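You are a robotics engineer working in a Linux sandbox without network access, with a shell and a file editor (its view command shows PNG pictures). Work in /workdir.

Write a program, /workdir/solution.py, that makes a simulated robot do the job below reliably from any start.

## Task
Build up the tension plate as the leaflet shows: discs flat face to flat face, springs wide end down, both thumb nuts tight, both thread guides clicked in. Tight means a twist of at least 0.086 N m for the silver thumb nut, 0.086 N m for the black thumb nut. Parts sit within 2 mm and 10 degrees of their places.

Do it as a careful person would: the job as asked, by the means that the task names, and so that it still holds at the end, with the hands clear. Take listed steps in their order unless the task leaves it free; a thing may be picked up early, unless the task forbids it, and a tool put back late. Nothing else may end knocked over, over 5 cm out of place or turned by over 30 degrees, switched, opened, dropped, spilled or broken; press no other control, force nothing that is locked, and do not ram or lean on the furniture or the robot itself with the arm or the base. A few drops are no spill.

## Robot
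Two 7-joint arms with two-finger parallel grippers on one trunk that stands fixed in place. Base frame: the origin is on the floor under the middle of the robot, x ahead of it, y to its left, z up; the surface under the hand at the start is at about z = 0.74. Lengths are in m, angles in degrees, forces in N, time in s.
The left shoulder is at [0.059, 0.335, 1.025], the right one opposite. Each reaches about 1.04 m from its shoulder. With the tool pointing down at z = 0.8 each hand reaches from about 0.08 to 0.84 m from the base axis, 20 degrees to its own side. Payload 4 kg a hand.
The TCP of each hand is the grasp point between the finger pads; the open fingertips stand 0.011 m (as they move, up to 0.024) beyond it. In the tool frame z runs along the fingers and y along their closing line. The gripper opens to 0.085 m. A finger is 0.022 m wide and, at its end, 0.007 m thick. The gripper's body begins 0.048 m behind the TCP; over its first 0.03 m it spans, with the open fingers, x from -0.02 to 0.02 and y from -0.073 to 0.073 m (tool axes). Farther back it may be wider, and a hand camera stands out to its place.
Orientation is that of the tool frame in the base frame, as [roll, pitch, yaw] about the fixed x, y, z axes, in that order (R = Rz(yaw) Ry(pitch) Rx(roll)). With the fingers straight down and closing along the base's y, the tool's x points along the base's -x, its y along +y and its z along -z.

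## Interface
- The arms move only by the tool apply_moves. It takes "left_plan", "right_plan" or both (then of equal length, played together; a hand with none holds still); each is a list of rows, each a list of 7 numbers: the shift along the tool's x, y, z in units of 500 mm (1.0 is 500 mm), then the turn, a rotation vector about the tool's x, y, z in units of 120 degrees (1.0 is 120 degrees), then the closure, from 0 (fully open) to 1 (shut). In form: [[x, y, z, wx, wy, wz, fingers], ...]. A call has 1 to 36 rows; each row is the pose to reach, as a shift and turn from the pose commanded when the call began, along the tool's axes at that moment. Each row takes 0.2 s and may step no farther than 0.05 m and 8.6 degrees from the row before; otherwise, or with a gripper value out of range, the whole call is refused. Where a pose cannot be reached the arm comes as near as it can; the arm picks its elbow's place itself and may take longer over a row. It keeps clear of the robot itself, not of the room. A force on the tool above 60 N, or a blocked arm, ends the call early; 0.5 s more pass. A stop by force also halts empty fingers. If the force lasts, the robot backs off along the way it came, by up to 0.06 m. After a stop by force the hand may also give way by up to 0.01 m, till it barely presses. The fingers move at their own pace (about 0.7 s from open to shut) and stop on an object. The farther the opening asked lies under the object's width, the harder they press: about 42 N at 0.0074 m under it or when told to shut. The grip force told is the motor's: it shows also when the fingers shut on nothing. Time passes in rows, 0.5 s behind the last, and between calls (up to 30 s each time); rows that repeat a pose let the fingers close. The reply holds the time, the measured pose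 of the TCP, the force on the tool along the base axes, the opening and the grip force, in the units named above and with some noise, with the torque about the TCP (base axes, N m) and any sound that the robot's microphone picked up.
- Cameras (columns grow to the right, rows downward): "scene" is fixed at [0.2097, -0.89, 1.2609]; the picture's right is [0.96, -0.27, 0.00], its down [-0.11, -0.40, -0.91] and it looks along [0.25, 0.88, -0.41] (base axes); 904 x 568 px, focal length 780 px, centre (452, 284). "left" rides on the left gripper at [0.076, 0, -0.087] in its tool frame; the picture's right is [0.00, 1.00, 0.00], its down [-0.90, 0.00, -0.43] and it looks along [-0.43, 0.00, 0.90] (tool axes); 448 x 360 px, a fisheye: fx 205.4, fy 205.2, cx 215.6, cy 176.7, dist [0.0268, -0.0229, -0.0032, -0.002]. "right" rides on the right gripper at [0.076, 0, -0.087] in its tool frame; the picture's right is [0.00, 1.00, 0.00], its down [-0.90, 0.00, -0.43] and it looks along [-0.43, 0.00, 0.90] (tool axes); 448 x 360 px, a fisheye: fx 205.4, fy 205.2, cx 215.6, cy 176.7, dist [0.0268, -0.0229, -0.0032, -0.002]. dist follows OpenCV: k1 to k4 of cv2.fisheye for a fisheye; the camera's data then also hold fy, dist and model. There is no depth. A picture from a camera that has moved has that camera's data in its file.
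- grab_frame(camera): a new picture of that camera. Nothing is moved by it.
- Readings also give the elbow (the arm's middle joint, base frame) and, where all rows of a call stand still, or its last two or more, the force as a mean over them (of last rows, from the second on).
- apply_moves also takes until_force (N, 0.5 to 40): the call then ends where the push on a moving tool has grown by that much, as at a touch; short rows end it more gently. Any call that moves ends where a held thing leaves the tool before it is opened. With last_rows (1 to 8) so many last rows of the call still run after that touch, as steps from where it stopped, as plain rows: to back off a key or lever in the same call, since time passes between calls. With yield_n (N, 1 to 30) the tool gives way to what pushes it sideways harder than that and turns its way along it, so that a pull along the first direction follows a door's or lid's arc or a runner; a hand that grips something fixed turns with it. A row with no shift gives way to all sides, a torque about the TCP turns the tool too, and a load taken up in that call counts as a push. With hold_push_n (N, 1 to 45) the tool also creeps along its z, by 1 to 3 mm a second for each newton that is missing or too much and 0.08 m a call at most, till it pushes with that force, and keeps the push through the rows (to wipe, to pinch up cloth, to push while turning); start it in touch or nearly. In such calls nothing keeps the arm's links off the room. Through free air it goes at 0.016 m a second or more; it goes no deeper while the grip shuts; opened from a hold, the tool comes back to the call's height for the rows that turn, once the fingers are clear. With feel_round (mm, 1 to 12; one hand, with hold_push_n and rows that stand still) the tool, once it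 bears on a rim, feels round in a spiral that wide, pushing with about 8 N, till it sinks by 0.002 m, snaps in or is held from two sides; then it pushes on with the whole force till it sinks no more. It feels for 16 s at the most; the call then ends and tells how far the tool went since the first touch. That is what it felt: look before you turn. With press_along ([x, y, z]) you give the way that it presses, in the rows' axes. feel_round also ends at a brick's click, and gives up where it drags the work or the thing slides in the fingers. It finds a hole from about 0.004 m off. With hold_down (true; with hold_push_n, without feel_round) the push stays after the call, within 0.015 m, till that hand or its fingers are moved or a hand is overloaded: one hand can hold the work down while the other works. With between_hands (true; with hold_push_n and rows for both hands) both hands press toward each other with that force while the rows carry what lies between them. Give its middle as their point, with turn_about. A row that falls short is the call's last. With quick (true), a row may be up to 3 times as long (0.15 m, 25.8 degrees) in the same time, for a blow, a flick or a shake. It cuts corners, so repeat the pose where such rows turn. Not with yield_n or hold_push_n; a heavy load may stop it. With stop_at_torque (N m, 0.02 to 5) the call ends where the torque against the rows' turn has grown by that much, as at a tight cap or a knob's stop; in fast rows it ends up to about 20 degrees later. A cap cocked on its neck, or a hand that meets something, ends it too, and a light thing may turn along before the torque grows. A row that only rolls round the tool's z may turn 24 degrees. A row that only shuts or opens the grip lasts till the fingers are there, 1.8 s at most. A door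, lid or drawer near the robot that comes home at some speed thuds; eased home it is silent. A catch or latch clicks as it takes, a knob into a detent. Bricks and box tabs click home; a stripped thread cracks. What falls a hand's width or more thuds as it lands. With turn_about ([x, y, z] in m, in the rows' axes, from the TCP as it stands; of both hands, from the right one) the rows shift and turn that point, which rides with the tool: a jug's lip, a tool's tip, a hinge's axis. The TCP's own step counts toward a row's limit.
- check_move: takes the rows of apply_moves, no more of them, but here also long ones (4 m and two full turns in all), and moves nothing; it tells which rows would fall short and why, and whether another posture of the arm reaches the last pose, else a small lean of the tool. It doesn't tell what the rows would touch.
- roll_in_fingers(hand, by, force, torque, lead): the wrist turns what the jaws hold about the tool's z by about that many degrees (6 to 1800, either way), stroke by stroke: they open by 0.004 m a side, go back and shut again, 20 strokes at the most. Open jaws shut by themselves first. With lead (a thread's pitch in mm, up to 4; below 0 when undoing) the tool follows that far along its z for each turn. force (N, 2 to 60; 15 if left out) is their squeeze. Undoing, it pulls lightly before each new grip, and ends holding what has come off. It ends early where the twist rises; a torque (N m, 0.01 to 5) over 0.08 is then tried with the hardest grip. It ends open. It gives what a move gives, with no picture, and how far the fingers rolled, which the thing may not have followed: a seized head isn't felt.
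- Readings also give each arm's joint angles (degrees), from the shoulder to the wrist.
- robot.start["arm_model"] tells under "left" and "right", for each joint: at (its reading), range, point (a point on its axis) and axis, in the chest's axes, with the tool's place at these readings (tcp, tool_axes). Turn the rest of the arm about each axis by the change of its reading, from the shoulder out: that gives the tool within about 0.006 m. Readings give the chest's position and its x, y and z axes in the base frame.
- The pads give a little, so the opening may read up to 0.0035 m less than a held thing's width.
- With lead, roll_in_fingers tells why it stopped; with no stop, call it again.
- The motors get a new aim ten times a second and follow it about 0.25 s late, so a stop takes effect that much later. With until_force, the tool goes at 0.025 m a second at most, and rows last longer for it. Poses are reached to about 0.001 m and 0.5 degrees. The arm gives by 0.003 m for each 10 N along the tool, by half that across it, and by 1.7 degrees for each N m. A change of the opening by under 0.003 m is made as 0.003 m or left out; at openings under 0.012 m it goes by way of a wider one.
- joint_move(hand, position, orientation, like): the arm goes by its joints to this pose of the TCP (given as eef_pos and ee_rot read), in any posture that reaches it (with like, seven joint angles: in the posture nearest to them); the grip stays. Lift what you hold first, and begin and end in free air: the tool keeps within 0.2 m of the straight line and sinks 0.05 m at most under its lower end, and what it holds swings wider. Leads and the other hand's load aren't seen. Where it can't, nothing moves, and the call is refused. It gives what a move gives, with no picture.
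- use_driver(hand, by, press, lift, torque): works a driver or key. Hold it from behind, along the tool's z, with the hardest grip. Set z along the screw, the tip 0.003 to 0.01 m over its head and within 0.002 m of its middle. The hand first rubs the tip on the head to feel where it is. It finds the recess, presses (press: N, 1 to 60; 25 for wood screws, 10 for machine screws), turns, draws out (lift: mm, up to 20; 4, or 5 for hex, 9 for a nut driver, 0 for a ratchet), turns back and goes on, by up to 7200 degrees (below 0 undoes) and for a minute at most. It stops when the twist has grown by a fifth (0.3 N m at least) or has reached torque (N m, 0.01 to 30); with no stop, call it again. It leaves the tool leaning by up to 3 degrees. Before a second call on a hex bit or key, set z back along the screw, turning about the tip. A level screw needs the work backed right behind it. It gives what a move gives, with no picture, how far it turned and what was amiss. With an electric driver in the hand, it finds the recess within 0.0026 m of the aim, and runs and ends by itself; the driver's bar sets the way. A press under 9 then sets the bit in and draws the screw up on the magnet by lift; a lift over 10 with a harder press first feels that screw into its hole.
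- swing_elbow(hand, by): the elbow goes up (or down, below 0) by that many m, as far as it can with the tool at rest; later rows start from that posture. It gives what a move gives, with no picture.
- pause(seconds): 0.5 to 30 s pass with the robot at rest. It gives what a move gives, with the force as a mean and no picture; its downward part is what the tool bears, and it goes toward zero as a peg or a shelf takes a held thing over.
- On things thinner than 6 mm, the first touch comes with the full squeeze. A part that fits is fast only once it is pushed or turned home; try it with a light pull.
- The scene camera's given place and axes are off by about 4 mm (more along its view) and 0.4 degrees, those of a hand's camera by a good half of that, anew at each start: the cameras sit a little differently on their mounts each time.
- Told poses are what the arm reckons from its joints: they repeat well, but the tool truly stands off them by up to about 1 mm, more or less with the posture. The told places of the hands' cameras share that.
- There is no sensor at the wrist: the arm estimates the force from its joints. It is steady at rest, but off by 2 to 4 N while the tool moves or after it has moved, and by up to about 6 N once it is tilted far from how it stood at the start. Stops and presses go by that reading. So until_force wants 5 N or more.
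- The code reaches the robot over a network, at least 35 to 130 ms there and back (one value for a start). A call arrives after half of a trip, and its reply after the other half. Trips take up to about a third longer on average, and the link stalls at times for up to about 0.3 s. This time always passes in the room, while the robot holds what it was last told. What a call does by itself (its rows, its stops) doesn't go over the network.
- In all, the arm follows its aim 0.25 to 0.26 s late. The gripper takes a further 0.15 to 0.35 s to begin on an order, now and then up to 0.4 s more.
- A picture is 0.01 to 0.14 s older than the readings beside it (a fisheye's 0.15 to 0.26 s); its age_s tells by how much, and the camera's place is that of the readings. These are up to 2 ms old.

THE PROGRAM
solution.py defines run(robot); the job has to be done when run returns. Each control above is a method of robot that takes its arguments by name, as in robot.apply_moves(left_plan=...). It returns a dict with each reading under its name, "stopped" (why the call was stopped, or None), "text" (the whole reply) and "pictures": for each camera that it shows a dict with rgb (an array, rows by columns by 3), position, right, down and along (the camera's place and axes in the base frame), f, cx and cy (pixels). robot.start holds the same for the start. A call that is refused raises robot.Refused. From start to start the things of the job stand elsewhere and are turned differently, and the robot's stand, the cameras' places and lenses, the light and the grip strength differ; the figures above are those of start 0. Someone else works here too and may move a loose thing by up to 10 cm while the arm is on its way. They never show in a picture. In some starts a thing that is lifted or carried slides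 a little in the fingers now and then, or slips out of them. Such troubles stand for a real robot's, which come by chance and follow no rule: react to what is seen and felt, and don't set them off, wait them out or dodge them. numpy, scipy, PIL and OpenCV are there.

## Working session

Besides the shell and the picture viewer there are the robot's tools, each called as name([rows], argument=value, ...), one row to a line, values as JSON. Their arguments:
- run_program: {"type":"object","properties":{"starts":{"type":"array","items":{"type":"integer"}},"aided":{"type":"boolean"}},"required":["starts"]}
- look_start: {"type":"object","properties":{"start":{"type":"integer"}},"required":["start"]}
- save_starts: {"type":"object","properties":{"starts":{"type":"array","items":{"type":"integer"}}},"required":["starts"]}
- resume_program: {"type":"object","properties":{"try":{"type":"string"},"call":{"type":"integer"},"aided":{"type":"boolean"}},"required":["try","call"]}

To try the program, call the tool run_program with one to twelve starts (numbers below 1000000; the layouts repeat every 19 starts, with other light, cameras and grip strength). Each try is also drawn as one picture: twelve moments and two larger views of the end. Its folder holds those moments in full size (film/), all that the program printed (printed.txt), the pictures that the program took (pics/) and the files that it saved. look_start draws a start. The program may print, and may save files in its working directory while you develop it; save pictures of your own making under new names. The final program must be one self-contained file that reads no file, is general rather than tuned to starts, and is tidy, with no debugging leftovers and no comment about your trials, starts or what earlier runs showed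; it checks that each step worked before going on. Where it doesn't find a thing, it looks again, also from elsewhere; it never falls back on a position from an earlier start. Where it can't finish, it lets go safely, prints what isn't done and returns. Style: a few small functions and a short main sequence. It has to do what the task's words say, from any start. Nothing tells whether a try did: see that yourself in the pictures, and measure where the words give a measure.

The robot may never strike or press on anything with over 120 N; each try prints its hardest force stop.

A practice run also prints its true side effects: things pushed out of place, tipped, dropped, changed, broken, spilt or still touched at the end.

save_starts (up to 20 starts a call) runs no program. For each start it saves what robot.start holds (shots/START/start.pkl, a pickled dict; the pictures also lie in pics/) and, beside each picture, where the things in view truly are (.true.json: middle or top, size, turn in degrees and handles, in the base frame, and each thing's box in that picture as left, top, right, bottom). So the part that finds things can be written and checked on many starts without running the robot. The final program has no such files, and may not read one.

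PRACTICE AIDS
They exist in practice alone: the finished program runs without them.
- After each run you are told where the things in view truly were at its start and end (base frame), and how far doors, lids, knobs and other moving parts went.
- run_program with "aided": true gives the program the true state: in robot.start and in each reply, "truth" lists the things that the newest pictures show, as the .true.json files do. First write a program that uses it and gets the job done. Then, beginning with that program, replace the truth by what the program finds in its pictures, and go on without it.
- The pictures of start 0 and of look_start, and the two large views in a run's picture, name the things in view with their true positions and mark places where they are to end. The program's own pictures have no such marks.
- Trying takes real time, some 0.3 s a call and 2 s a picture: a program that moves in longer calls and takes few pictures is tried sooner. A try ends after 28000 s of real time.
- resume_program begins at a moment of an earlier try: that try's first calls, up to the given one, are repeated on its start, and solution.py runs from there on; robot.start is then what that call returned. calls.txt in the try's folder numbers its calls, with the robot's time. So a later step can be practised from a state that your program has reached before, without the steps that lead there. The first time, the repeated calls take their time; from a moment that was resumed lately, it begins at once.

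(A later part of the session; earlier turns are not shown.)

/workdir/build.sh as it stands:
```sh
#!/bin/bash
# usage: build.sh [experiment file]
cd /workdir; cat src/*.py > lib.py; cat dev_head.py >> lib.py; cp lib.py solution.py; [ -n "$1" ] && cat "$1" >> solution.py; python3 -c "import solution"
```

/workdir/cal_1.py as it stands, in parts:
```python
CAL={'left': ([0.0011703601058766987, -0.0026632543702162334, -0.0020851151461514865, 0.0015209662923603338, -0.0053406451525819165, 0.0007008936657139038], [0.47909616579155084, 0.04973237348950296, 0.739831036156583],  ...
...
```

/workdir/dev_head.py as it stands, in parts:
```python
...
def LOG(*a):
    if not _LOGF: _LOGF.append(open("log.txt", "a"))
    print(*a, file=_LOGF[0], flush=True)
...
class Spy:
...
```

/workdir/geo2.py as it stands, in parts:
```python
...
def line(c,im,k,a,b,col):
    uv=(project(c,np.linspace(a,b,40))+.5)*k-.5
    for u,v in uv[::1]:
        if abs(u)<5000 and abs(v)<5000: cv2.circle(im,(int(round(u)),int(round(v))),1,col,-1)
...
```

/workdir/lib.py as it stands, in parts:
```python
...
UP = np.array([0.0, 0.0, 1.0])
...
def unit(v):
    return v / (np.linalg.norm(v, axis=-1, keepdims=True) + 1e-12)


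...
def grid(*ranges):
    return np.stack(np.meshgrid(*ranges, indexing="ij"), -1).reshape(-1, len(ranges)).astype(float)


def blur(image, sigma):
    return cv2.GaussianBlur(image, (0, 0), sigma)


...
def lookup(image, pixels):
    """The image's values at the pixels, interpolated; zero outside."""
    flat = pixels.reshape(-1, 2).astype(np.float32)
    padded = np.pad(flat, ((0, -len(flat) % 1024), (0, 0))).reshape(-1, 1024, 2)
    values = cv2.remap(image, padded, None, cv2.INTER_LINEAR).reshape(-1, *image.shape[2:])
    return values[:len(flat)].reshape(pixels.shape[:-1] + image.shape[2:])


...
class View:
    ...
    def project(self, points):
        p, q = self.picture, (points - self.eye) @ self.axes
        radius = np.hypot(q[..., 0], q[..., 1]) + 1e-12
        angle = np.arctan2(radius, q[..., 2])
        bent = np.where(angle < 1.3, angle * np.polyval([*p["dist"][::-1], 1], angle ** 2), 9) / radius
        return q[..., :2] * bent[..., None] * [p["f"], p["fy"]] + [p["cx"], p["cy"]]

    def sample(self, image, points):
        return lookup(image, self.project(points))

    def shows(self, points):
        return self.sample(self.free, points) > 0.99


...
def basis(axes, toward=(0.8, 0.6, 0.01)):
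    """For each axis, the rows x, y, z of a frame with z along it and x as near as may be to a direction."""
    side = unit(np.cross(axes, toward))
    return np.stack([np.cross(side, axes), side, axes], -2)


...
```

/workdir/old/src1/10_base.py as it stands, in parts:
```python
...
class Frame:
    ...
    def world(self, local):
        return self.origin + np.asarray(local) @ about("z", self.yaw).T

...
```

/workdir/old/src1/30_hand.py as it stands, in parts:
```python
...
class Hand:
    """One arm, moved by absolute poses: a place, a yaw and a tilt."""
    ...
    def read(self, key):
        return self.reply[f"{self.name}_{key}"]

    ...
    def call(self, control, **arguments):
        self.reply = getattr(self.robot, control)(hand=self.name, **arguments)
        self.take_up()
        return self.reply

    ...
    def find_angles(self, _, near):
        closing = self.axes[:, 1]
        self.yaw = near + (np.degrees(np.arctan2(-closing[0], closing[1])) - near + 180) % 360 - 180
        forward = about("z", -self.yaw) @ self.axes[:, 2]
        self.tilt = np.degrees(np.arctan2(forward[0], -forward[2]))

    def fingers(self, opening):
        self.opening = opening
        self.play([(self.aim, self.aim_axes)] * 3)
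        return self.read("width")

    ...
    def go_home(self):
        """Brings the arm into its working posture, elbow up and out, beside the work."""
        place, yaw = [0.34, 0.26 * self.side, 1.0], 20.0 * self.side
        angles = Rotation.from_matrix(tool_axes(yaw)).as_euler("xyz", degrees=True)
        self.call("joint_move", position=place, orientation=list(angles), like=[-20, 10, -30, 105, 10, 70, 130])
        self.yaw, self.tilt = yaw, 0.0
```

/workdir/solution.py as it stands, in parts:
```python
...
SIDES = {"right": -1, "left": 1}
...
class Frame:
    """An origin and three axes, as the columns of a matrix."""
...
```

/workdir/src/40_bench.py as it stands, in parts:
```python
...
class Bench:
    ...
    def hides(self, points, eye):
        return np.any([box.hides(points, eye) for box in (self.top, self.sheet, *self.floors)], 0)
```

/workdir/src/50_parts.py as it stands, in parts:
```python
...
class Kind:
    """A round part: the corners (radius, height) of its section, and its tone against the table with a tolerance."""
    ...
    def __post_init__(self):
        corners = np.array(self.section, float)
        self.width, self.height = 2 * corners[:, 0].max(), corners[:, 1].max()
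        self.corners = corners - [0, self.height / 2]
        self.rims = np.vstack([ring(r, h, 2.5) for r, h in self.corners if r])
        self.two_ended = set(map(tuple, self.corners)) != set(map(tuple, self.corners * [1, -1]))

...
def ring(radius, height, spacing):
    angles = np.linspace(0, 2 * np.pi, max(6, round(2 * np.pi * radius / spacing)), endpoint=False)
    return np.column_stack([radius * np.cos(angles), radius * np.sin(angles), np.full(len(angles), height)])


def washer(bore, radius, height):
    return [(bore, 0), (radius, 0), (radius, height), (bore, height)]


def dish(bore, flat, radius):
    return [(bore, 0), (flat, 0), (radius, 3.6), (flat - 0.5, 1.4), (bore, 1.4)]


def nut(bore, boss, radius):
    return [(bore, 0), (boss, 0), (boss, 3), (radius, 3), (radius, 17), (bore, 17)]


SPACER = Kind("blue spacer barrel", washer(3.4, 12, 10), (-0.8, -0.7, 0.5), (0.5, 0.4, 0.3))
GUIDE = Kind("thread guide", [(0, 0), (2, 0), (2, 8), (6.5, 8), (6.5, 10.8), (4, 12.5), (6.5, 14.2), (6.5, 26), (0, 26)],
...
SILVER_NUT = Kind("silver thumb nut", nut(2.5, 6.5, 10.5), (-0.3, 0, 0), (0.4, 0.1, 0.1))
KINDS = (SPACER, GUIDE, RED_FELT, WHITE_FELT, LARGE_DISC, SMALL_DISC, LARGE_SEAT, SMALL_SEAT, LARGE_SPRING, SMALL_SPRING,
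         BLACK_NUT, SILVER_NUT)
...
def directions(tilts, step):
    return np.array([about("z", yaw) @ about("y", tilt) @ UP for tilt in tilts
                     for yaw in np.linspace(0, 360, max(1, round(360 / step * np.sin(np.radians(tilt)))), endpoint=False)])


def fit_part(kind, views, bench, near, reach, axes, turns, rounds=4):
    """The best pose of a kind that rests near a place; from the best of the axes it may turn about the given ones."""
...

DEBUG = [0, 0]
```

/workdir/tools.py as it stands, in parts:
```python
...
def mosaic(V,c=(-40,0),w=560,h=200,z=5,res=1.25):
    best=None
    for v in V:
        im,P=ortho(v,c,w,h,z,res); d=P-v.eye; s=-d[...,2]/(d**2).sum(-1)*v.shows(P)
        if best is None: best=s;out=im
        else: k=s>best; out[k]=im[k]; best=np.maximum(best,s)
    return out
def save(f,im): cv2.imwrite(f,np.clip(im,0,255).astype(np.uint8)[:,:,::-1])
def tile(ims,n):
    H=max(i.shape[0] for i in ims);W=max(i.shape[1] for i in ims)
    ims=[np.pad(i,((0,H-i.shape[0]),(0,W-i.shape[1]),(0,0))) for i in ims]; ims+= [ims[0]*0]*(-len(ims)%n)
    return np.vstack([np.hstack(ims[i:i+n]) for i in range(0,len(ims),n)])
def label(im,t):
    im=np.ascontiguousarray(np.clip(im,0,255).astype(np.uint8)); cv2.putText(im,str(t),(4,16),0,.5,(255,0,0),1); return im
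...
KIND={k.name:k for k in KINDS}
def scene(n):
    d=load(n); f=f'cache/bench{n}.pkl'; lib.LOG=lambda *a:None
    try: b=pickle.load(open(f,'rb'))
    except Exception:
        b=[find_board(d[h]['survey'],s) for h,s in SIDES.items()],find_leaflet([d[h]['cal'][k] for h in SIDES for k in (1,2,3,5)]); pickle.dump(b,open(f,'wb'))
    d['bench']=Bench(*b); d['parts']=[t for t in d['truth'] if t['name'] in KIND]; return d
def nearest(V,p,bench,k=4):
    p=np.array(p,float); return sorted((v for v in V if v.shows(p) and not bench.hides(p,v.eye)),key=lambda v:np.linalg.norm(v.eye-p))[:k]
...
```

View /workdir/v/a.png

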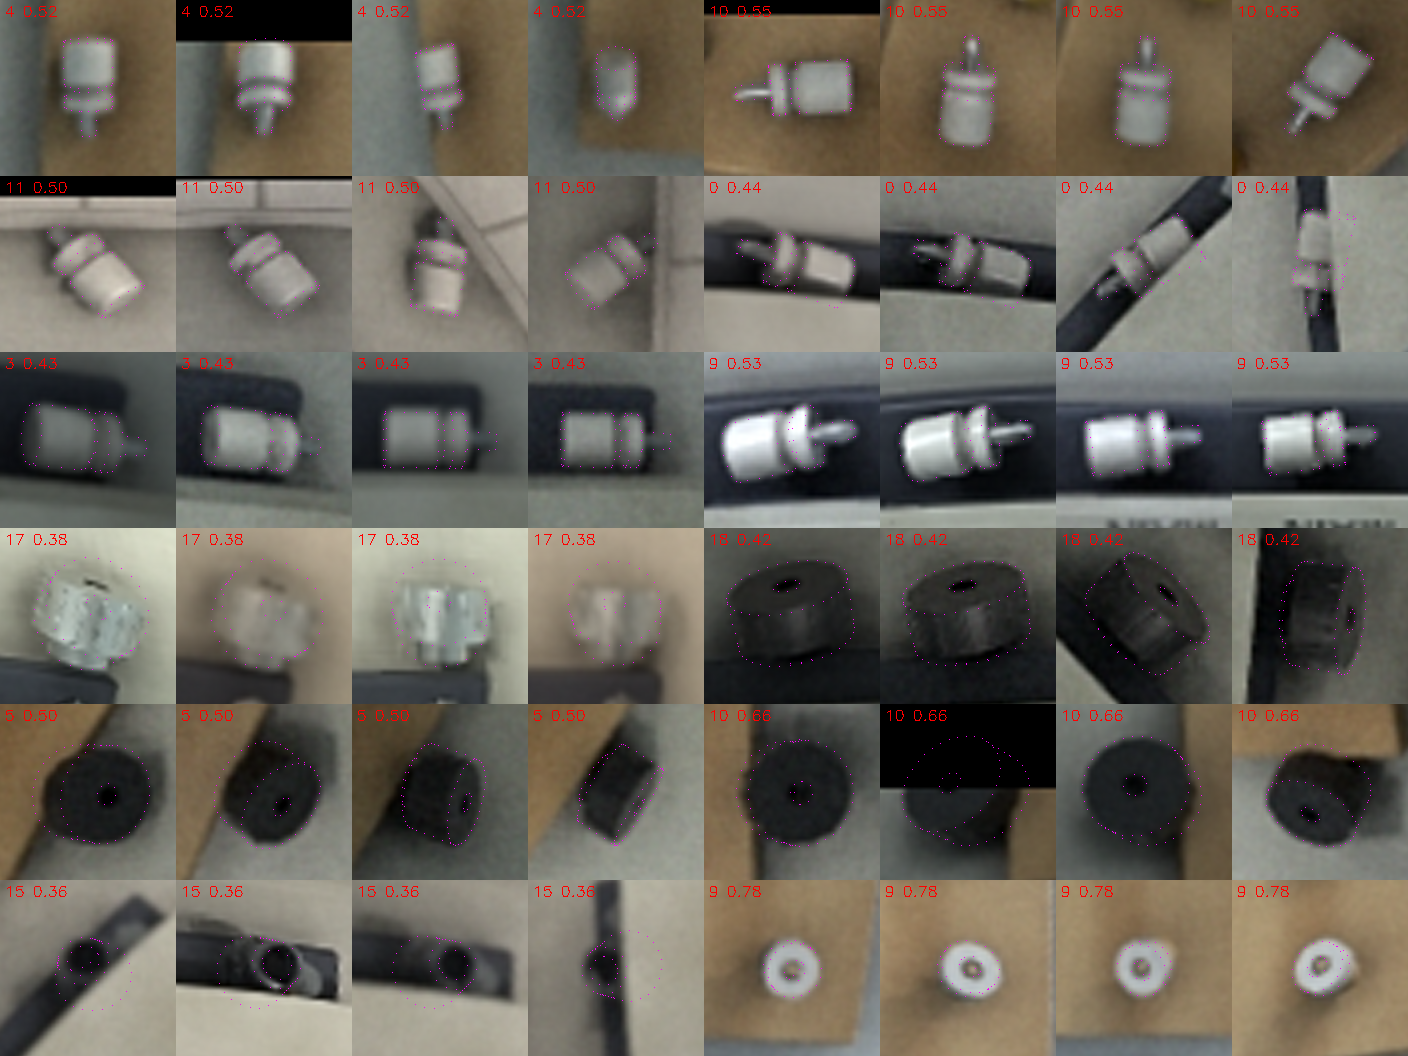

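```bash
cd /workdir && cat > t5.py <<'E'
from tools import *
def cornerness(v):
    e=cv2.resize(v.edges,None,fx=.5,fy=.5,interpolation=cv2.INTER_AREA)*v.free[...,None]; m=np.linalg.norm(e,axis=2); 
    m2=np.clip(m-.2,0,None); e=e*(m2/(m+1e-6))[...,None]
    return blur(m2,5)-np.linalg.norm(blur(e,5),axis=2)
def spots(views,bench):
    xs,ys=np.arange(-240,170,2),np.arange(-580,580,2); P=grid(xs,ys,[10]); tot=0;W=1e-3
    for v in views:
        ray=v.eye-P; w=(ray[:,2]/np.linalg.norm(ray,axis=1))**6*v.shows(P)*~bench.hides(P,v.eye)
        tot=tot+w*v.sample(cornerness(v),P); W=W+w
    M=(tot/W).reshape(len(xs),-1).astype(np.float32)
    pk=(M==ndimage.maximum_filter(M,9)).ravel()&(M.ravel()>.02)
    o=np.argsort(-M.ravel()[pk]); return P[pk][o],M.ravel()[pk][o],M
ims=[]
for n in map(int,sys.argv[1:]):
    d=scene(n); t0=time.time(); S,val,M=spots(d['views'],d['bench']); out=[]
    for t in d['parts']:
        if 'disc' in t['name'] or 'felt' in t['name'] or 'seat' in t['name']: continue
        D=np.linalg.norm((S-t['c'])[:,:2],axis=1); i=D.argmin(); out.append(f"{t['name'][:3]}{t['name'].split()[-1][:2]} #{i} {val[i]:.2f} d{D[i]:.0f}")
    print(n,len(S),(val>.06).sum(),round(time.time()-t0,1),' | '.join(out))
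    ims.append(np.dstack([M[::-1,::-1]*900]*3))
save(f'v/a{sys.argv[1]}.png',tile(ims[:6],2))
E
(python3 t5.py 0 1 2 3 4 5 6 7 8 9 >o1 & python3 t5.py 15 11 12 17 14 10 16 13 18 >o2; wait); cat o1 o2
```

```text
0 381 219 7.3 smasp #16 0.30 d3 | bluba #9 0.33 d2 | larsp #6 0.33 d3 | silnu #22 0.24 d3 | thrgu #4 0.35 d3 | blanu #29 0.20 d3 | thrgu #1 0.37 d2
1 400 184 5.8 smasp #4 0.35 d1 | bluba #13 0.30 d2 | larsp #3 0.37 d3 | silnu #14 0.30 d3 | thrgu #2 0.37 d2 | blanu #25 0.22 d3 | thrgu #0 0.40 d1
2 380 226 7.1 smasp #2 0.32 d2 | bluba #16 0.27 d4 | larsp #6 0.31 d4 | silnu #13 0.29 d10 | thrgu #3 0.32 d1 | blanu #24 0.23 d4 | thrgu #1 0.32 d2
3 396 160 7.3 smasp #4 0.37 d3 | bluba #10 0.31 d1 | larsp #13 0.30 d6 | silnu #15 0.29 d2 | thrgu #0 0.41 d5 | blanu #27 0.23 d16 | thrgu #11 0.30 d1
4 414 148 5.8 smasp #12 0.27 d1 | bluba #15 0.24 d6 | larsp #9 0.28 d4 | silnu #16 0.24 d2 | thrgu #0 0.39 d4 | blanu #24 0.20 d4 | thrgu #6 0.29 d2
5 362 182 5.3 smasp #0 0.39 d2 | bluba #20 0.29 d1 | larsp #12 0.32 d4 | silnu #10 0.33 d6 | thrgu #3 0.37 d0 | blanu #26 0.23 d14 | thrgu #7 0.33 d2
6 365 152 6.9 bluba #17 0.31 d3 | larsp #9 0.34 d4 | silnu #21 0.30 d1 | thrgu #0 0.42 d1 | blanu #26 0.27 d5 | thrgu #1 0.41 d0 | smasp #13 0.32 d2
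7 383 180 3.7 smasp #9 0.34 d2 | bluba #5 0.35 d2 | larsp #4 0.36 d3 | silnu #22 0.29 d3 | thrgu #0 0.41 d0 | blanu #25 0.28 d4 | thrgu #2 0.39 d3
8 360 163 6.6 smasp #10 0.32 d1 | bluba #16 0.29 d2 | larsp #2 0.37 d7 | silnu #18 0.28 d0 | thrgu #0 0.39 d1 | blanu #29 0.22 d3 | thrgu #1 0.38 d4
9 360 105 2.7 smasp #5 0.34 d1 | bluba #12 0.31 d1 | larsp #9 0.33 d5 | silnu #16 0.30 d2 | thrgu #4 0.34 d6 | blanu #19 0.29 d25 | thrgu #0 0.38 d3
15 367 146 8.2 smasp #8 0.34 d3 | bluba #17 0.31 d1 | silnu #9 0.34 d19 | thrgu #3 0.38 d7 | blanu #27 0.24 d3 | thrgu #0 0.42 d2 | larsp #5 0.36 d18
11 389 170 7.1 smasp #5 0.34 d5 | bluba #4 0.34 d3 | larsp #7 0.33 d4 | silnu #18 0.28 d3 | thrgu #1 0.35 d4 | blanu #28 0.21 d2 | thrgu #0 0.36 d0
12 387 177 6.7 smasp #5 0.34 d3 | bluba #9 0.31 d4 | larsp #15 0.30 d9 | silnu #18 0.28 d3 | thrgu #0 0.40 d1 | blanu #25 0.25 d4 | thrgu #2 0.36 d6
17 360 154 6.0 smasp #15 0.34 d4 | bluba #11 0.35 d4 | larsp #19 0.32 d4 | silnu #0 0.40 d4 | thrgu #1 0.40 d3 | blanu #24 0.27 d2 | thrgu #5 0.38 d4
14 365 153 5.4 smasp #0 0.39 d4 | bluba #18 0.32 d0 | larsp #6 0.37 d4 | silnu #22 0.30 d3 | thrgu #10 0.36 d1 | blanu #30 0.22 d3 | thrgu #2 0.38 d2
10 394 167 7.0 smasp #0 0.35 d2 | bluba #17 0.27 d5 | larsp #10 0.30 d0 | silnu #15 0.28 d4 | thrgu #2 0.34 d3 | blanu #21 0.26 d15 | thrgu #4 0.33 d4
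16 400 189 2.5 bluba #10 0.30 d2 | larsp #8 0.31 d3 | silnu #24 0.25 d4 | thrgu #2 0.33 d4 | blanu #31 0.19 d4 | thrgu #1 0.34 d5 | smasp #5 0.32 d2
13 363 175 5.2 smasp #4 0.35 d1 | bluba #12 0.30 d1 | larsp #5 0.34 d2 | silnu #21 0.26 d1 | thrgu #0 0.38 d3 | blanu #26 0.23 d4 | thrgu #2 0.37 d4
18 371 125 6.7 smasp #9 0.31 d1 | bluba #17 0.26 d4 | larsp #13 0.29 d4 | silnu #28 0.23 d4 | thrgu #2 0.34 d3 | blanu #33 0.21 d6 | thrgu #0 0.38 d1
```

View /workdir/v/a15.png

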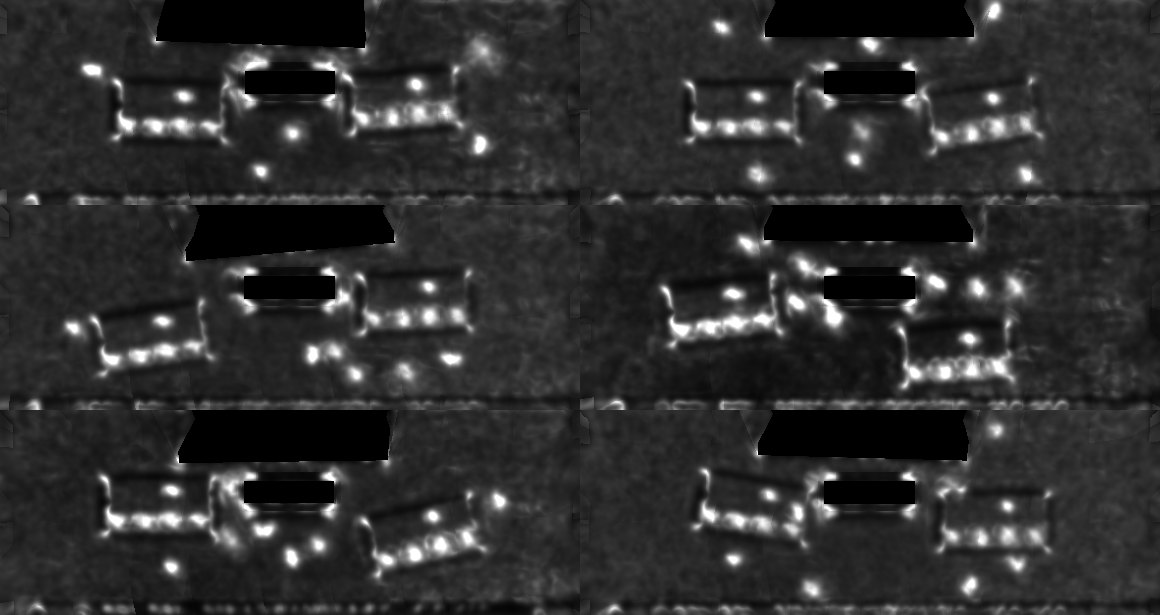

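```bash
cd /workdir && python3 - <<'E'
import re
s=open('src/50_parts.py').read()
a=s.index('SPACER = Kind'); b=s.index('KINDS = (')
s=s[:a]+'''SPACER = Kind("blue spacer barrel", washer(3.4, 12, 10), (-0.85, -0.4, 0.5), (0.3, 0.12, 0.12))
GUIDE = Kind("thread guide", [(0, 0), (2, 0), (2, 8), (6.5, 8), (6.5, 10.8), (4, 12.5), (6.5, 14.2), (6.5, 26), (0, 26)],
             (-0.15, 0, 0), (0.25, 0.05, 0.05))
RED_FELT = Kind("red felt washer", washer(3.4, 10, 5), (-1, 1.05, -0.05), (0.3, 0.2, 0.12))
WHITE_FELT = Kind("white felt washer", washer(2.9, 7.5, 5), (-0.05, 0.04, -0.04), (0.2, 0.05, 0.05))
LARGE_DISC = Kind("large tension disc", dish(3.4, 10.5, 15), (-0.2, -0.02, 0.02), (0.25, 0.06, 0.06))
SMALL_DISC = Kind("small tension disc", dish(2.9, 8, 11.3), (-0.2, -0.02, 0.02), (0.25, 0.06, 0.06))
LARGE_SEAT = Kind("large spring seat", washer(3.4, 10, 5), (-0.7, 0.2, -0.75), (0.3, 0.1, 0.2))
SMALL_SEAT = Kind("small spring seat", washer(2.9, 7.5, 5), (-0.7, 0.2, -0.75), (0.3, 0.1, 0.2))
LARGE_SPRING = Kind("large beehive spring", [(3.5, 0), (9.2, 0), (5.7, 18), (3.5, 18)], (-0.95, -0.02, 0.04), (0.25, 0.08, 0.08))
SMALL_SPRING = Kind("small beehive spring", [(2.9, 0), (7.3, 0), (4.8, 14), (2.9, 14)], (-0.95, -0.02, 0.04), (0.25, 0.08, 0.08))
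BLACK_NUT = Kind("black thumb nut", nut(3, 8.5, 14), (-1.25, -0.02, 0.04), (0.2, 0.06, 0.06))
SILVER_NUT = Kind("silver thumb nut", nut(2.5, 6.5, 10.5), (-0.35, -0.04, 0.05), (0.2, 0.05, 0.05))
'''+s[b:]
s=s.replace('DEBUG = [0, 0]','''def busy_spots(views, bench):
    """Places where edges of many directions meet, as they do at a part but not along a border."""
    places, total, weight = grid(np.arange(-230, 170, 2), np.arange(-560, 560, 2), [10]), 0, 1e-3
    for view in views:
        edges = cv2.resize(view.edges, None, fx=0.5, fy=0.5, interpolation=cv2.INTER_AREA) * view.free[..., None]
        strength = np.clip(np.linalg.norm(edges, axis=2) - 0.2, 0, None)
        mixed = blur(strength, 5) - np.linalg.norm(blur(unit(edges) * strength[..., None], 5), axis=2)
        share = unit(view.eye - places)[:, 2] ** 6
        near = share > 0.05
        share *= near
        share[near] *= view.shows(places[near]) & ~bench.sheet.hides(places[near], view.eye)
        weight = weight + share
        share[near] *= view.sample(mixed, places[near])
        total = total + share
    busy, spots = total / weight, []
    places, busy = places[busy > 0.14], busy[busy > 0.14]
    while len(places):
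        spots.append(places[busy.argmax()])
        far = np.linalg.norm(places - spots[-1], axis=1) > 13
        places, busy = places[far], busy[far]
    return spots


DEBUG = [0, 0]''')
open('src/50_parts.py','w').write(s)
E
./build.sh; cat > t6.py <<'E'
from tools import *
for n in map(int,sys.argv[1:]):
    d=scene(n); B=d['bench']; t0=time.time(); S=busy_spots(d['views'],B); t1=time.time(); out=[]
    VS=[nearest(d['views'],s,B) for s in S]
    for k in (SPACER,GUIDE,LARGE_SPRING,SMALL_SPRING,BLACK_NUT,SILVER_NUT):
        P=[fit_part(k,V,B,s,11,directions([90],20) if k is GUIDE else UP[None],int(k is GUIDE),1) for s,V in zip(S,VS) if V]
        T=[t for t in d['parts'] if t['name']==k.name]
        good=[max([p.score for p in P if np.linalg.norm(p.centre-t['c'])<5]+[-1]) for t in T]
        bad=max((p for p in P if all(np.linalg.norm(p.centre-t['c'])>14 for t in T)),key=lambda p:p.score)
        near=min(d['parts'],key=lambda t:np.linalg.norm(bad.centre-t['c'])); what=near['name'][:3]+near['name'].split()[-1][:2] if np.linalg.norm(bad.centre-near['c'])<12 else f'{bad.centre[0]:.0f},{bad.centre[1]:.0f}'
        out.append(f"{k.name[:3]}{k.name.split()[-1][:2]} {min(good):.2f}/{bad.score:.2f}{'!' if min(good)<bad.score+.05 else ''} {what}")
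    print(n,len(S),round(t1-t0),round(time.time()-t1),' | '.join(out),flush=True)
E
export OMP_NUM_THREADS=1; (python3 t6.py 0 1 2 3 4 5 6 7 8 9 >o1 & python3 t6.py 10 11 12 13 14 15 16 17 18 >o2; wait); cat o1 o2
```

```text
0 121 1 8 bluba 0.96/-0.67 -37,-76 | thrgu -1.00/0.22! 27,-48 | larsp 0.75/0.27 36,-80 | smasp 0.65/0.38 larsp | blanu 0.83/0.04 31,59 | silnu 0.58/0.21 lardi
1 115 1 8 bluba 0.93/-0.78 -37,-76 | thrgu 0.37/0.20 lardi | larsp 0.80/0.27 smasp | smasp 0.66/0.38 larsp | blanu 0.90/0.11 -236,20 | silnu 0.71/0.24 smasp
2 105 1 7 bluba 0.86/-0.78 -37,-76 | thrgu 0.33/0.26 smadi | larsp 0.69/0.26 blanu | smasp 0.65/0.37 larsp | blanu 0.74/0.11 -236,39 | silnu 0.60/0.20 smasp
3 107 1 8 bluba 0.87/-0.88 -35,-81 | thrgu 0.23/0.21! lardi | larsp 0.72/0.28 smasp | smasp 0.67/0.35 larsp | blanu 0.69/0.08 -236,-18 | silnu 0.61/0.23 smasp
4 86 1 6 bluba 0.90/-0.77 -37,-76 | thrgu 0.39/0.26 -119,-90 | larsp 0.61/0.24 36,-79 | smasp 0.38/0.33! larsp | blanu 0.83/0.02 35,80 | silnu 0.40/0.17 larsp
5 111 1 8 bluba 0.65/-0.75 -37,-76 | thrgu 0.31/0.22 smadi | larsp 0.65/0.30 37,-79 | smasp 0.61/0.37 larsp | blanu 0.35/0.09 32,80 | silnu 0.55/0.27 smasp
6 156 1 11 bluba 1.02/-0.72 -36,78 | thrgu 0.36/0.32! -77,59 | larsp 0.63/0.32 36,-80 | smasp 0.59/0.39 larsp | blanu 0.92/0.15 -236,49 | silnu 0.72/0.23 smadi
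7 134 1 12 bluba 1.04/-0.72 -36,-76 | thrgu 0.38/0.23 lardi | larsp 0.78/0.30 smasp | smasp 0.67/0.41 larsp | blanu 0.88/0.14 108,-161 | silnu 0.67/0.22 thrgu
8 122 1 11 bluba 0.98/-0.75 -36,-34 | thrgu 0.31/0.31! 94,-282 | larsp 0.74/0.28 36,-78 | smasp 0.66/0.34 larsp | blanu 0.85/0.09 -236,22 | silnu 0.70/0.16 larsp
9 143 1 13 bluba 0.90/-0.73 -36,-76 | thrgu -1.00/0.25! smadi | larsp 0.68/0.26 36,77 | smasp 0.63/0.38 larsp | blanu 0.96/0.14 40,-65 | silnu 0.83/0.25 larsp
10 109 1 8 bluba 0.83/-0.82 -36,79 | thrgu 0.25/0.27! smadi | larsp 0.69/0.31 smasp | smasp 0.70/0.30 larsp | blanu 0.58/0.11 -236,36 | silnu 0.57/0.20 smadi
11 119 1 8 bluba 0.88/-0.75 -38,73 | thrgu 0.38/0.27 smadi | larsp 0.67/0.27 37,-79 | smasp 0.67/0.40 larsp | blanu 0.86/0.08 -232,150 | silnu 0.71/0.23 larsp
12 113 1 8 bluba 0.91/-0.81 -37,78 | thrgu 0.41/0.27 -119,-50 | larsp 0.62/0.29 36,-79 | smasp 0.70/0.36 larsp | blanu 0.81/0.07 31,67 | silnu 0.68/0.24 thrgu
13 111 1 8 bluba 0.99/-0.80 -37,80 | thrgu 0.26/0.27! smadi | larsp 0.68/0.27 smasp | smasp 0.67/0.35 larsp | blanu 0.87/0.06 31,59 | silnu 0.51/0.22 smasp
14 140 1 10 bluba 0.94/-0.79 -36,-32 | thrgu 0.39/0.29 -116,-2 | larsp 0.70/0.32 smasp | smasp 0.72/0.41 larsp | blanu 0.81/0.13 33,80 | silnu 0.76/0.19 smasp
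15 136 1 10 bluba 0.97/-0.76 -36,-76 | thrgu 0.34/0.27 -111,-387 | larsp 0.26/0.24! smasp | smasp 0.63/0.22 35,-78 | blanu 0.92/0.15 42,36 | silnu 0.76/0.27 smadi
16 106 1 7 bluba 0.90/-0.76 -36,75 | thrgu 0.44/0.29 -194,58 | larsp 0.70/0.26 smasp | smasp 0.60/0.35 larsp | blanu 0.76/0.05 -236,-22 | silnu 0.57/0.24 larsp
17 179 1 16 bluba 0.90/-0.75 -37,-76 | thrgu 0.46/0.26 smadi | larsp 0.74/0.33 36,-79 | smasp 0.73/0.36 larsp | blanu 0.87/0.14 31,80 | silnu 0.31/0.23 thrgu
18 107 1 10 bluba 0.98/-0.76 -36,-76 | thrgu 0.41/0.29 -70,-37 | larsp 0.65/0.30 smasp | smasp 0.62/0.34 35,77 | blanu 0.21/0.16 42,57 | silnu 0.54/0.20 lardi
```

```bash
cd /workdir && cat > t7.py <<'E'
from tools import *
import collections
acc=collections.defaultdict(list); OFF=np.arange(-2,2.01,.25)
for n in map(int,sys.argv[1:]):
    d=scene(n); B=d['bench']
    for t in d['parts']:
        k=KIND[t['name']]; V=nearest(d['views']+d['cal'],t['c'],B,5)
        if k is GUIDE: p=fit_part(k,V,B,t['c'],3,directions([90],10),1)
        elif t['tilt'] in (0,180): p=fit_part(k,V,B,t['c'],4,np.array([UP,-UP]) if 'disc' in k.name else UP[None],0)
        else: continue
        for v in V:
            to=unit(v.eye-p.centre); i=int(round(np.degrees(np.arccos(np.clip(to@p.axis,-1,1)))/5)); L,D,W,_=(a[i] for a in k.looks); F=basis(p.axis,to)
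            for l,dd,w in zip(L,D,W):
                if w<.3: continue
                r=np.hypot(*l[:2]); circle=abs(dd[2])<1e-3
                key=(k.name+('v' if p.axis[2]<-.5 else ''),'o' if circle else '|',round(float(r),1) if circle else round(float(r)),round(float(l[2]+k.height/2),1) if circle else 0)
                nrm=np.array([0,0,1.]) if circle and k is GUIDE else np.r_[l[:2]/r,0]
                P=p.centre+(l+OFF[:,None]*nrm)@F
                if not v.shows(P[8]) or B.hides(P[8],v.eye): continue
                px=v.project(P); u,w_=unit(v.project(P[8]+.1*dd@F)-px[8])
                acc[key].append(lookup(v.edges,2*px+.5)@[w_*w_-u*u,-2*u*w_])
for key in sorted(acc):
    m=np.mean(acc[key],0)
    if len(acc[key])>60: print(key,len(acc[key]),f'at0 {m[8]:.2f} best {m.max():.2f} @ {OFF[m.argmax()]}')
E
python3 t7.py 0 1 3 4 6 9 10 12 13
```

```text
('black thumb nut', 'o', 3.0, 17.0) 300 at0 1.03 best 1.03 @ 0.0
('black thumb nut', 'o', 14.0, 3.0) 773 at0 0.82 best 0.96 @ -0.75
('black thumb nut', 'o', 14.0, 17.0) 1319 at0 0.94 best 1.01 @ -0.5
('black thumb nut', '|', 14, 0) 307 at0 1.17 best 1.17 @ 0.0
('blue spacer barrel', 'o', 3.4, 0.0) 70 at0 0.49 best 0.50 @ 0.25
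('blue spacer barrel', 'o', 3.4, 10.0) 403 at0 1.02 best 1.05 @ -0.25
('blue spacer barrel', 'o', 12.0, 0.0) 642 at0 1.14 best 1.15 @ -0.25
('blue spacer barrel', 'o', 12.0, 10.0) 1299 at0 1.01 best 1.02 @ -0.25
('blue spacer barrel', '|', 12, 0) 256 at0 1.03 best 1.04 @ -0.25
('large beehive spring', 'o', 3.5, 18.0) 394 at0 0.30 best 0.59 @ 1.5
('large beehive spring', 'o', 5.7, 18.0) 610 at0 0.56 best 0.60 @ -0.75
('large beehive spring', 'o', 9.2, 0.0) 719 at0 1.08 best 1.08 @ 0.0
('large beehive spring', '|', 6, 0) 115 at0 1.12 best 1.14 @ -0.25
('large beehive spring', '|', 7, 0) 116 at0 1.16 best 1.16 @ 0.0
('large beehive spring', '|', 8, 0) 116 at0 1.14 best 1.14 @ 0.0
('large spring seat', 'o', 3.4, 0.0) 158 at0 0.05 best 0.41 @ 2.0
('large spring seat', 'o', 3.4, 5.0) 384 at0 0.85 best 0.91 @ 0.5
('large spring seat', 'o', 10.0, 0.0) 580 at0 0.62 best 0.63 @ -0.25
('large spring seat', 'o', 10.0, 5.0) 1047 at0 0.88 best 0.89 @ -0.25
('large spring seat', '|', 3, 0) 64 at0 0.88 best 0.92 @ 0.25
('large spring seat', '|', 10, 0) 154 at0 0.82 best 0.82 @ -0.25
('large tension disc', 'o', 3.4, 0.0) 181 at0 0.57 best 0.62 @ 0.5
('large tension disc', 'o', 3.4, 1.4) 400 at0 0.88 best 0.93 @ -0.5
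('large tension disc', 'o', 10.0, 1.4) 1072 at0 0.26 best 0.59 @ 2.0
('large tension disc', 'o', 15.0, 3.6) 1567 at0 0.82 best 0.83 @ 0.25
('large tension discv', 'o', 3.4, 0.0) 405 at0 0.83 best 0.90 @ -0.5
('large tension discv', 'o', 3.4, 1.4) 184 at0 0.58 best 0.61 @ 0.5
('large tension discv', 'o', 10.5, 0.0) 1162 at0 0.30 best 0.58 @ 1.75
('large tension discv', 'o', 15.0, 3.6) 1689 at0 0.99 best 0.99 @ 0.0
('red felt washer', 'o', 3.4, 0.0) 166 at0 0.03 best 0.30 @ 2.0
('red felt washer', 'o', 3.4, 5.0) 397 at0 0.53 best 1.11 @ -1.5
('red felt washer', 'o', 10.0, 0.0) 583 at0 0.82 best 0.82 @ 0.0
('red felt washer', 'o', 10.0, 5.0) 1089 at0 0.95 best 0.98 @ -0.25
('red felt washer', '|', 3, 0) 63 at0 0.49 best 0.97 @ -1.5
('red felt washer', '|', 10, 0) 144 at0 1.01 best 1.03 @ -0.25
('silver thumb nut', 'o', 2.5, 17.0) 263 at0 1.19 best 1.20 @ 0.25
('silver thumb nut', 'o', 10.5, 3.0) 573 at0 0.44 best 0.49 @ -0.75
('silver thumb nut', 'o', 10.5, 17.0) 1117 at0 0.82 best 0.82 @ 0.0
('silver thumb nut', '|', 10, 0) 272 at0 0.78 best 0.78 @ 0.0
('small beehive spring', 'o', 2.9, 14.0) 307 at0 0.36 best 0.70 @ 1.5
('small beehive spring', 'o', 4.8, 14.0) 521 at0 0.63 best 0.68 @ -0.5
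('small beehive spring', 'o', 7.3, 0.0) 545 at0 1.02 best 1.03 @ -0.25
('small beehive spring', '|', 6, 0) 116 at0 1.10 best 1.10 @ 0.0
('small beehive spring', '|', 7, 0) 118 at0 1.09 best 1.09 @ -0.25
('small spring seat', 'o', 2.9, 0.0) 102 at0 -0.07 best 0.26 @ 1.5
('small spring seat', 'o', 2.9, 5.0) 313 at0 0.45 best 0.70 @ -1.25
('small spring seat', 'o', 7.5, 0.0) 493 at0 0.70 best 0.70 @ 0.0
('small spring seat', 'o', 7.5, 5.0) 828 at0 0.74 best 0.74 @ 0.0
('small spring seat', '|', 8, 0) 152 at0 0.72 best 0.72 @ 0.0
('small tension disc', 'o', 2.9, 0.0) 172 at0 0.45 best 0.47 @ 0.25
('small tension disc', 'o', 2.9, 1.4) 315 at0 0.66 best 0.66 @ 0.25
('small tension disc', 'o', 7.5, 1.4) 845 at0 0.54 best 0.66 @ 0.75
('small tension disc', 'o', 11.3, 3.6) 1201 at0 0.70 best 0.74 @ 0.5
('small tension discv', 'o', 2.9, 0.0) 306 at0 0.62 best 0.62 @ 0.0
('small tension discv', 'o', 2.9, 1.4) 157 at0 0.52 best 0.53 @ 0.5
('small tension discv', 'o', 8.0, 0.0) 862 at0 0.35 best 0.62 @ 2.0
('small tension discv', 'o', 11.3, 3.6) 1154 at0 0.84 best 0.85 @ -0.25
('thread guide', 'o', 2.0, 0.0) 363 at0 0.28 best 0.33 @ -0.5
('thread guide', 'o', 2.0, 8.0) 101 at0 0.48 best 0.52 @ 0.5
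('thread guide', 'o', 4.0, 12.5) 399 at0 0.30 best 0.57 @ 1.75
('thread guide', 'o', 6.5, 8.0) 868 at0 0.50 best 0.52 @ -0.25
('thread guide', 'o', 6.5, 10.8) 761 at0 0.34 best 0.39 @ 0.25
('thread guide', 'o', 6.5, 14.2) 723 at0 0.40 best 0.47 @ 0.5
('thread guide', 'o', 6.5, 26.0) 1080 at0 0.46 best 0.48 @ -0.25
('thread guide', '|', 2, 0) 465 at0 0.19 best 0.26 @ -0.75
('thread guide', '|', 6, 0) 871 at0 0.72 best 0.72 @ 0.0
('white felt washer', 'o', 2.9, 0.0) 87 at0 0.16 best 0.38 @ 2.0
('white felt washer', 'o', 2.9, 5.0) 309 at0 1.04 best 1.04 @ 0.0
('white felt washer', 'o', 7.5, 0.0) 487 at0 0.70 best 0.75 @ -0.75
('white felt washer', 'o', 7.5, 5.0) 799 at0 1.12 best 1.14 @ 0.25
('white felt washer', '|', 8, 0) 158 at0 0.99 best 0.99 @ 0.25
```

```bash
cd /workdir && python3 - <<'E'
s=open('src/50_parts.py').read()
s=s.replace("dish(3.4, 10.5, 15)","dish(3.4, 12.2, 15)").replace("dish(2.9, 8, 11.3)","dish(2.9, 9.2, 11.3)")
s=s.replace("[(3.5, 0), (9.2, 0), (5.7, 18), (3.5, 18)]","[(0, 0), (9.2, 0), (5.4, 18), (0, 18)]").replace("[(2.9, 0), (7.3, 0), (4.8, 14), (2.9, 14)]","[(0, 0), (7.2, 0), (4.5, 14), (0, 14)]")
s=s.replace("nut(3, 8.5, 14)","nut(3, 8.5, 13.6)")
s=s.replace("""        self.rims = np.vstack([ring(r, h, 2.5) for r, h in self.corners if r])
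""","""        before, after = self.corners - np.roll(self.corners, 1, 0), np.roll(self.corners, -1, 0) - self.corners
        sharp = before[:, 0] * after[:, 1] > before[:, 1] * after[:, 0]
        self.rims = np.vstack([ring(r, h, 2.5) for r, h in self.corners[sharp] if r])
""")
open('src/50_parts.py','w').write(s)
E
./build.sh; cat > t8.py <<'E'
from tools import *
for n in (0,9):
    d=scene(n); B=d['bench']; S=np.array(busy_spots(d['views'],B))
    t=max([t for t in d['parts'] if 'guide' in t['name']],key=lambda t:t['c'][2])
    for s in S[np.linalg.norm(S-t['c'],axis=1)<18]:
        V=nearest(d['views'],s,B); 
        if V: p=fit_part(GUIDE,V,B,s,11,directions([90],20),1,3); print(n,t['c'],s,[v.eye.round() for v in V],p.centre,p.axis,p.score,p.edge,p.tone)
E
python3 t8.py
```

```text
0 [ 37. -44.  15.] [ 38. -42.  10.] [array([ 32., -19., 237.]), array([  30., -107.,  236.]), array([ 27.,  32., 236.]), array([ 30., 120., 237.])] [ 36.9    -43.5     14.4991] [-0.2777 -0.9607  0.    ] 0.3729063721329474 0.45532274 [-0.4675 -0.0083  0.0043]
0 [ 37. -44.  15.] [ 36. -56.  10.] [array([ 32., -19., 237.]), array([  30., -107.,  236.]), array([ 27.,  32., 236.]), array([ 30., 120., 237.])] [ 28.7    -49.6     14.4991] [-1.     -0.0022  0.    ] 0.19887068654523463 0.42438605 [-0.6734 -0.0159 -0.0082]
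9 [-38. -36.  15.] [-38. -36.  10.] [array([ 24., -24., 238.]), array([ 20.,  27., 237.]), array([  21., -113.,  237.]), array([-137.,  -23.,  238.])] [-38.4    -36.4     14.4996] [ 0.1736 -0.9848  0.    ] 0.32915796670349207 0.3411697 [-0.2584  0.0112 -0.0021]
9 [-38. -36.  15.] [-36. -50.  10.] [array([ 24., -24., 238.]), array([  21., -113.,  237.]), array([ 20.,  27., 237.]), array([-137.,  -23.,  238.])] [-33.9    -43.2     14.4989] [-0.9985 -0.0545  0.    ] 0.32523976813524336 0.34293997 [-0.2891  0.0095  0.0045]
9 [-38. -36.  15.] [-26. -30.  10.] [array([-137.,  -23.,  238.]), array([-139.,   26.,  236.]), array([-138., -114.,  236.])] [-29.4    -43.3     14.4987] [-0.9925 -0.1219  0.    ] 0.2610274510154509 0.32635543 [-0.4141  0.0088  0.02  ]
9 [-38. -36.  15.] [-24. -44.  10.] [array([-137.,  -23.,  238.]), array([-138., -114.,  236.]), array([-139.,   26.,  236.])] [-34.5    -44.4     14.4993] [-0.9962  0.0872  0.    ] 0.2491619313980066 0.30093086 [-0.3623  0.01    0.0262]
```

```bash
cd /workdir && cat > t9.py <<'E'
from tools import *
ims=[]
for n in (0,1,5,6,8,11,14,17):
    d=scene(n); B=d['bench']; im=mosaic(d['views'],(0,0),640,330,0,2.0); im=label(im,f"{n} foot {B.leaflet.origin[0]:.0f} plate {d['T'].origin[:2]}")
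    for x in (-250,-200,150,200,250): cv2.line(im,(0,int((330-x)/2)),(30,int((330-x)/2)),(255,0,0),1); cv2.line(im,(610,int((330-x)/2)),(640,int((330-x)/2)),(255,0,0),1)
    ims.append(im)
save('v/a.png',tile(ims,2))
for n in range(19):
    d=scene(n); print(n,d['T'].origin[0],d['bench'].leaflet.origin[:2],'maxx',max(t['c'][0] for t in d['parts']),'minx',min(t['c'][0] for t in d['parts']),'y',min(t['c'][1] for t in d['parts']),max(t['c'][1] for t in d['parts']))
E
python3 t9.py
```

```text
0 530.0 [89.75  1.  ] maxx 117.0 minx -161.0 y -326.0 366.0
1 480.0 [76.375 -6.75 ] maxx 119.0 minx -161.0 y -367.0 366.0
2 480.0 [ 79.5 -54.5] maxx 22.0 minx -190.0 y -342.0 443.0
3 530.0 [90.75  0.25] maxx 137.0 minx -187.0 y -421.0 383.0
4 480.0 [ 77.5  -81.75] maxx 40.0 minx -149.0 y -441.0 360.0
5 430.0 [61.875 13.   ] maxx 14.0 minx -181.0 y -399.0 346.0
6 580.0 [67.875 38.25 ] maxx 47.0 minx -180.0 y -372.0 316.0
7 530.0 [89.75  0.75] maxx 78.0 minx -186.0 y -433.0 356.0
8 530.0 [90.125  1.25 ] maxx 94.0 minx -172.0 y -419.0 308.0
9 580.0 [90.375  0.5  ] maxx 60.0 minx -159.0 y -389.0 357.0
10 480.0 [68.5  14.75] maxx 129.0 minx -192.0 y -334.0 316.0
11 480.0 [90.625  1.   ] maxx 150.0 minx -185.0 y -317.0 334.0
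12 530.0 [70.5 -2.5] maxx -16.0 minx -172.0 y -338.0 431.0
13 530.0 [68.625 24.5  ] maxx 101.0 minx -189.0 y -385.0 427.0
14 430.0 [60.875 12.75 ] maxx 13.0 minx -147.0 y -420.0 344.0
15 530.0 [75.375 57.5  ] maxx 66.0 minx -176.0 y -388.0 395.0
16 480.0 [90.5  1. ] maxx 102.0 minx -185.0 y -378.0 350.0
17 530.0 [92.125  3.   ] maxx 94.0 minx -167.0 y -296.0 373.0
18 430.0 [89.875  0.75 ] maxx 167.0 minx -186.0 y -362.0 356.0
```

View /workdir/v/a.png

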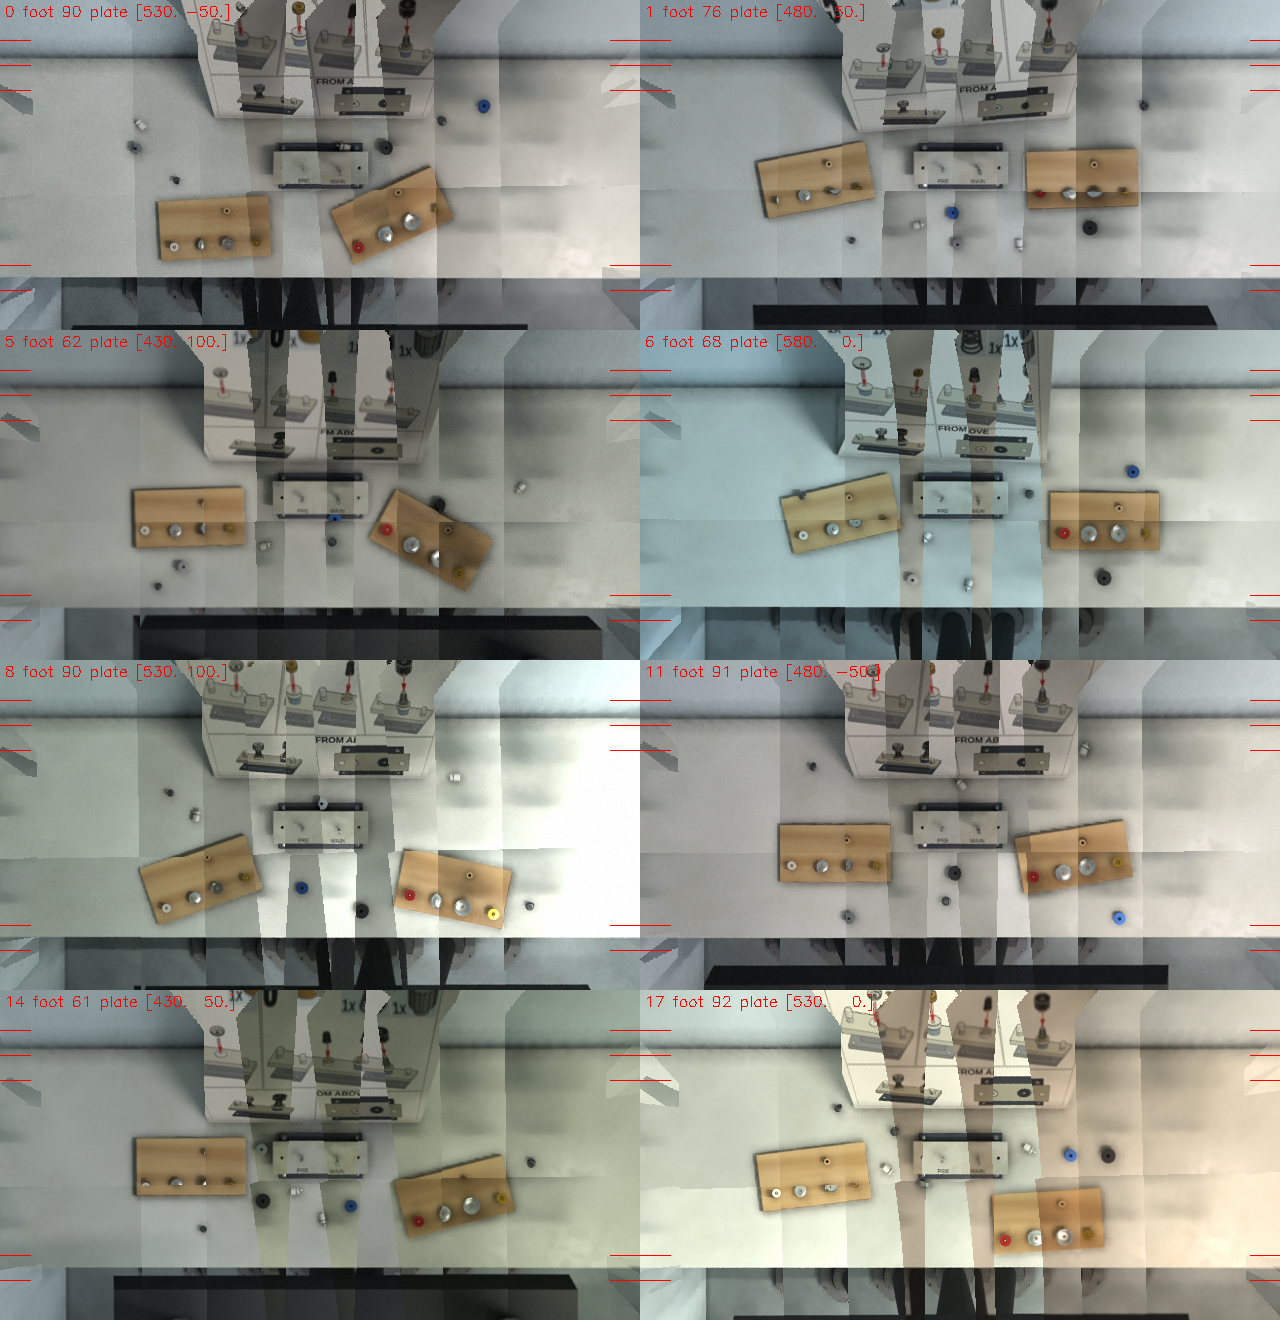

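```bash
cd /workdir && cat old/src1/*.py dev_head.py cal_1.py > solution.py && cat >> solution.py <<'E'
def run(robot):
    robot=Spy(robot); hs={}
    for n in SIDES:
        h=hs[n]=Hand(robot,n); h.plate=Frame(np.array(CAL[n][1]),CAL[n][2]); h.plate.origin[2]=.7399; h.yaw=20*h.side
    h=hs['right']
    for plan in ([[0,0,.2,0,0,0,0],[0,.3,.2,0,0,.5,0]],[[0,0,.2,0,0,0,0],[0,0,.2,0,0,-.9,0],[-2,0,0,0,0,0,0]],[[0,0,0,0,0,1,0],[0,0,0,0,0,2,0],[0,0,0,0,0,3,0]]):
        r=robot.check_move(right_plan=plan); LOG({k:v for k,v in r.items() if k!='truth'})
    for h,y,z,D in ((hs['left'],33,69.5,21),(hs['right'],-33,83,28)):
        P=h.plate.world(np.array([0,y,z+20])*MM); h.opening=(D+10)*MM
        h.go(P+UP*.06,90*h.side,0); h.go(P); h.fingers(0); h.call('pause',seconds=1); LOG('T0',h.read('wrist_torque'))
        for k in range(6):
            h.go(h.aim,h.yaw-.7,rest=4); LOG('T',k,h.read('ee_rot'),h.read('wrist_torque'))
        h.go(h.aim,h.yaw+2)
        for T in (.12,.2,.3,.45,.7,1.0):
            r=h.call('roll_in_fingers',by=180,torque=T,lead=1); LOG('roll',T,h.read('wrist_torque'))
        h.find_angles(0,h.yaw); h.opening=(D+10)*MM; h.go(h.aim+UP*.08); h.go_home()
E

```

```text
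(no output)
```

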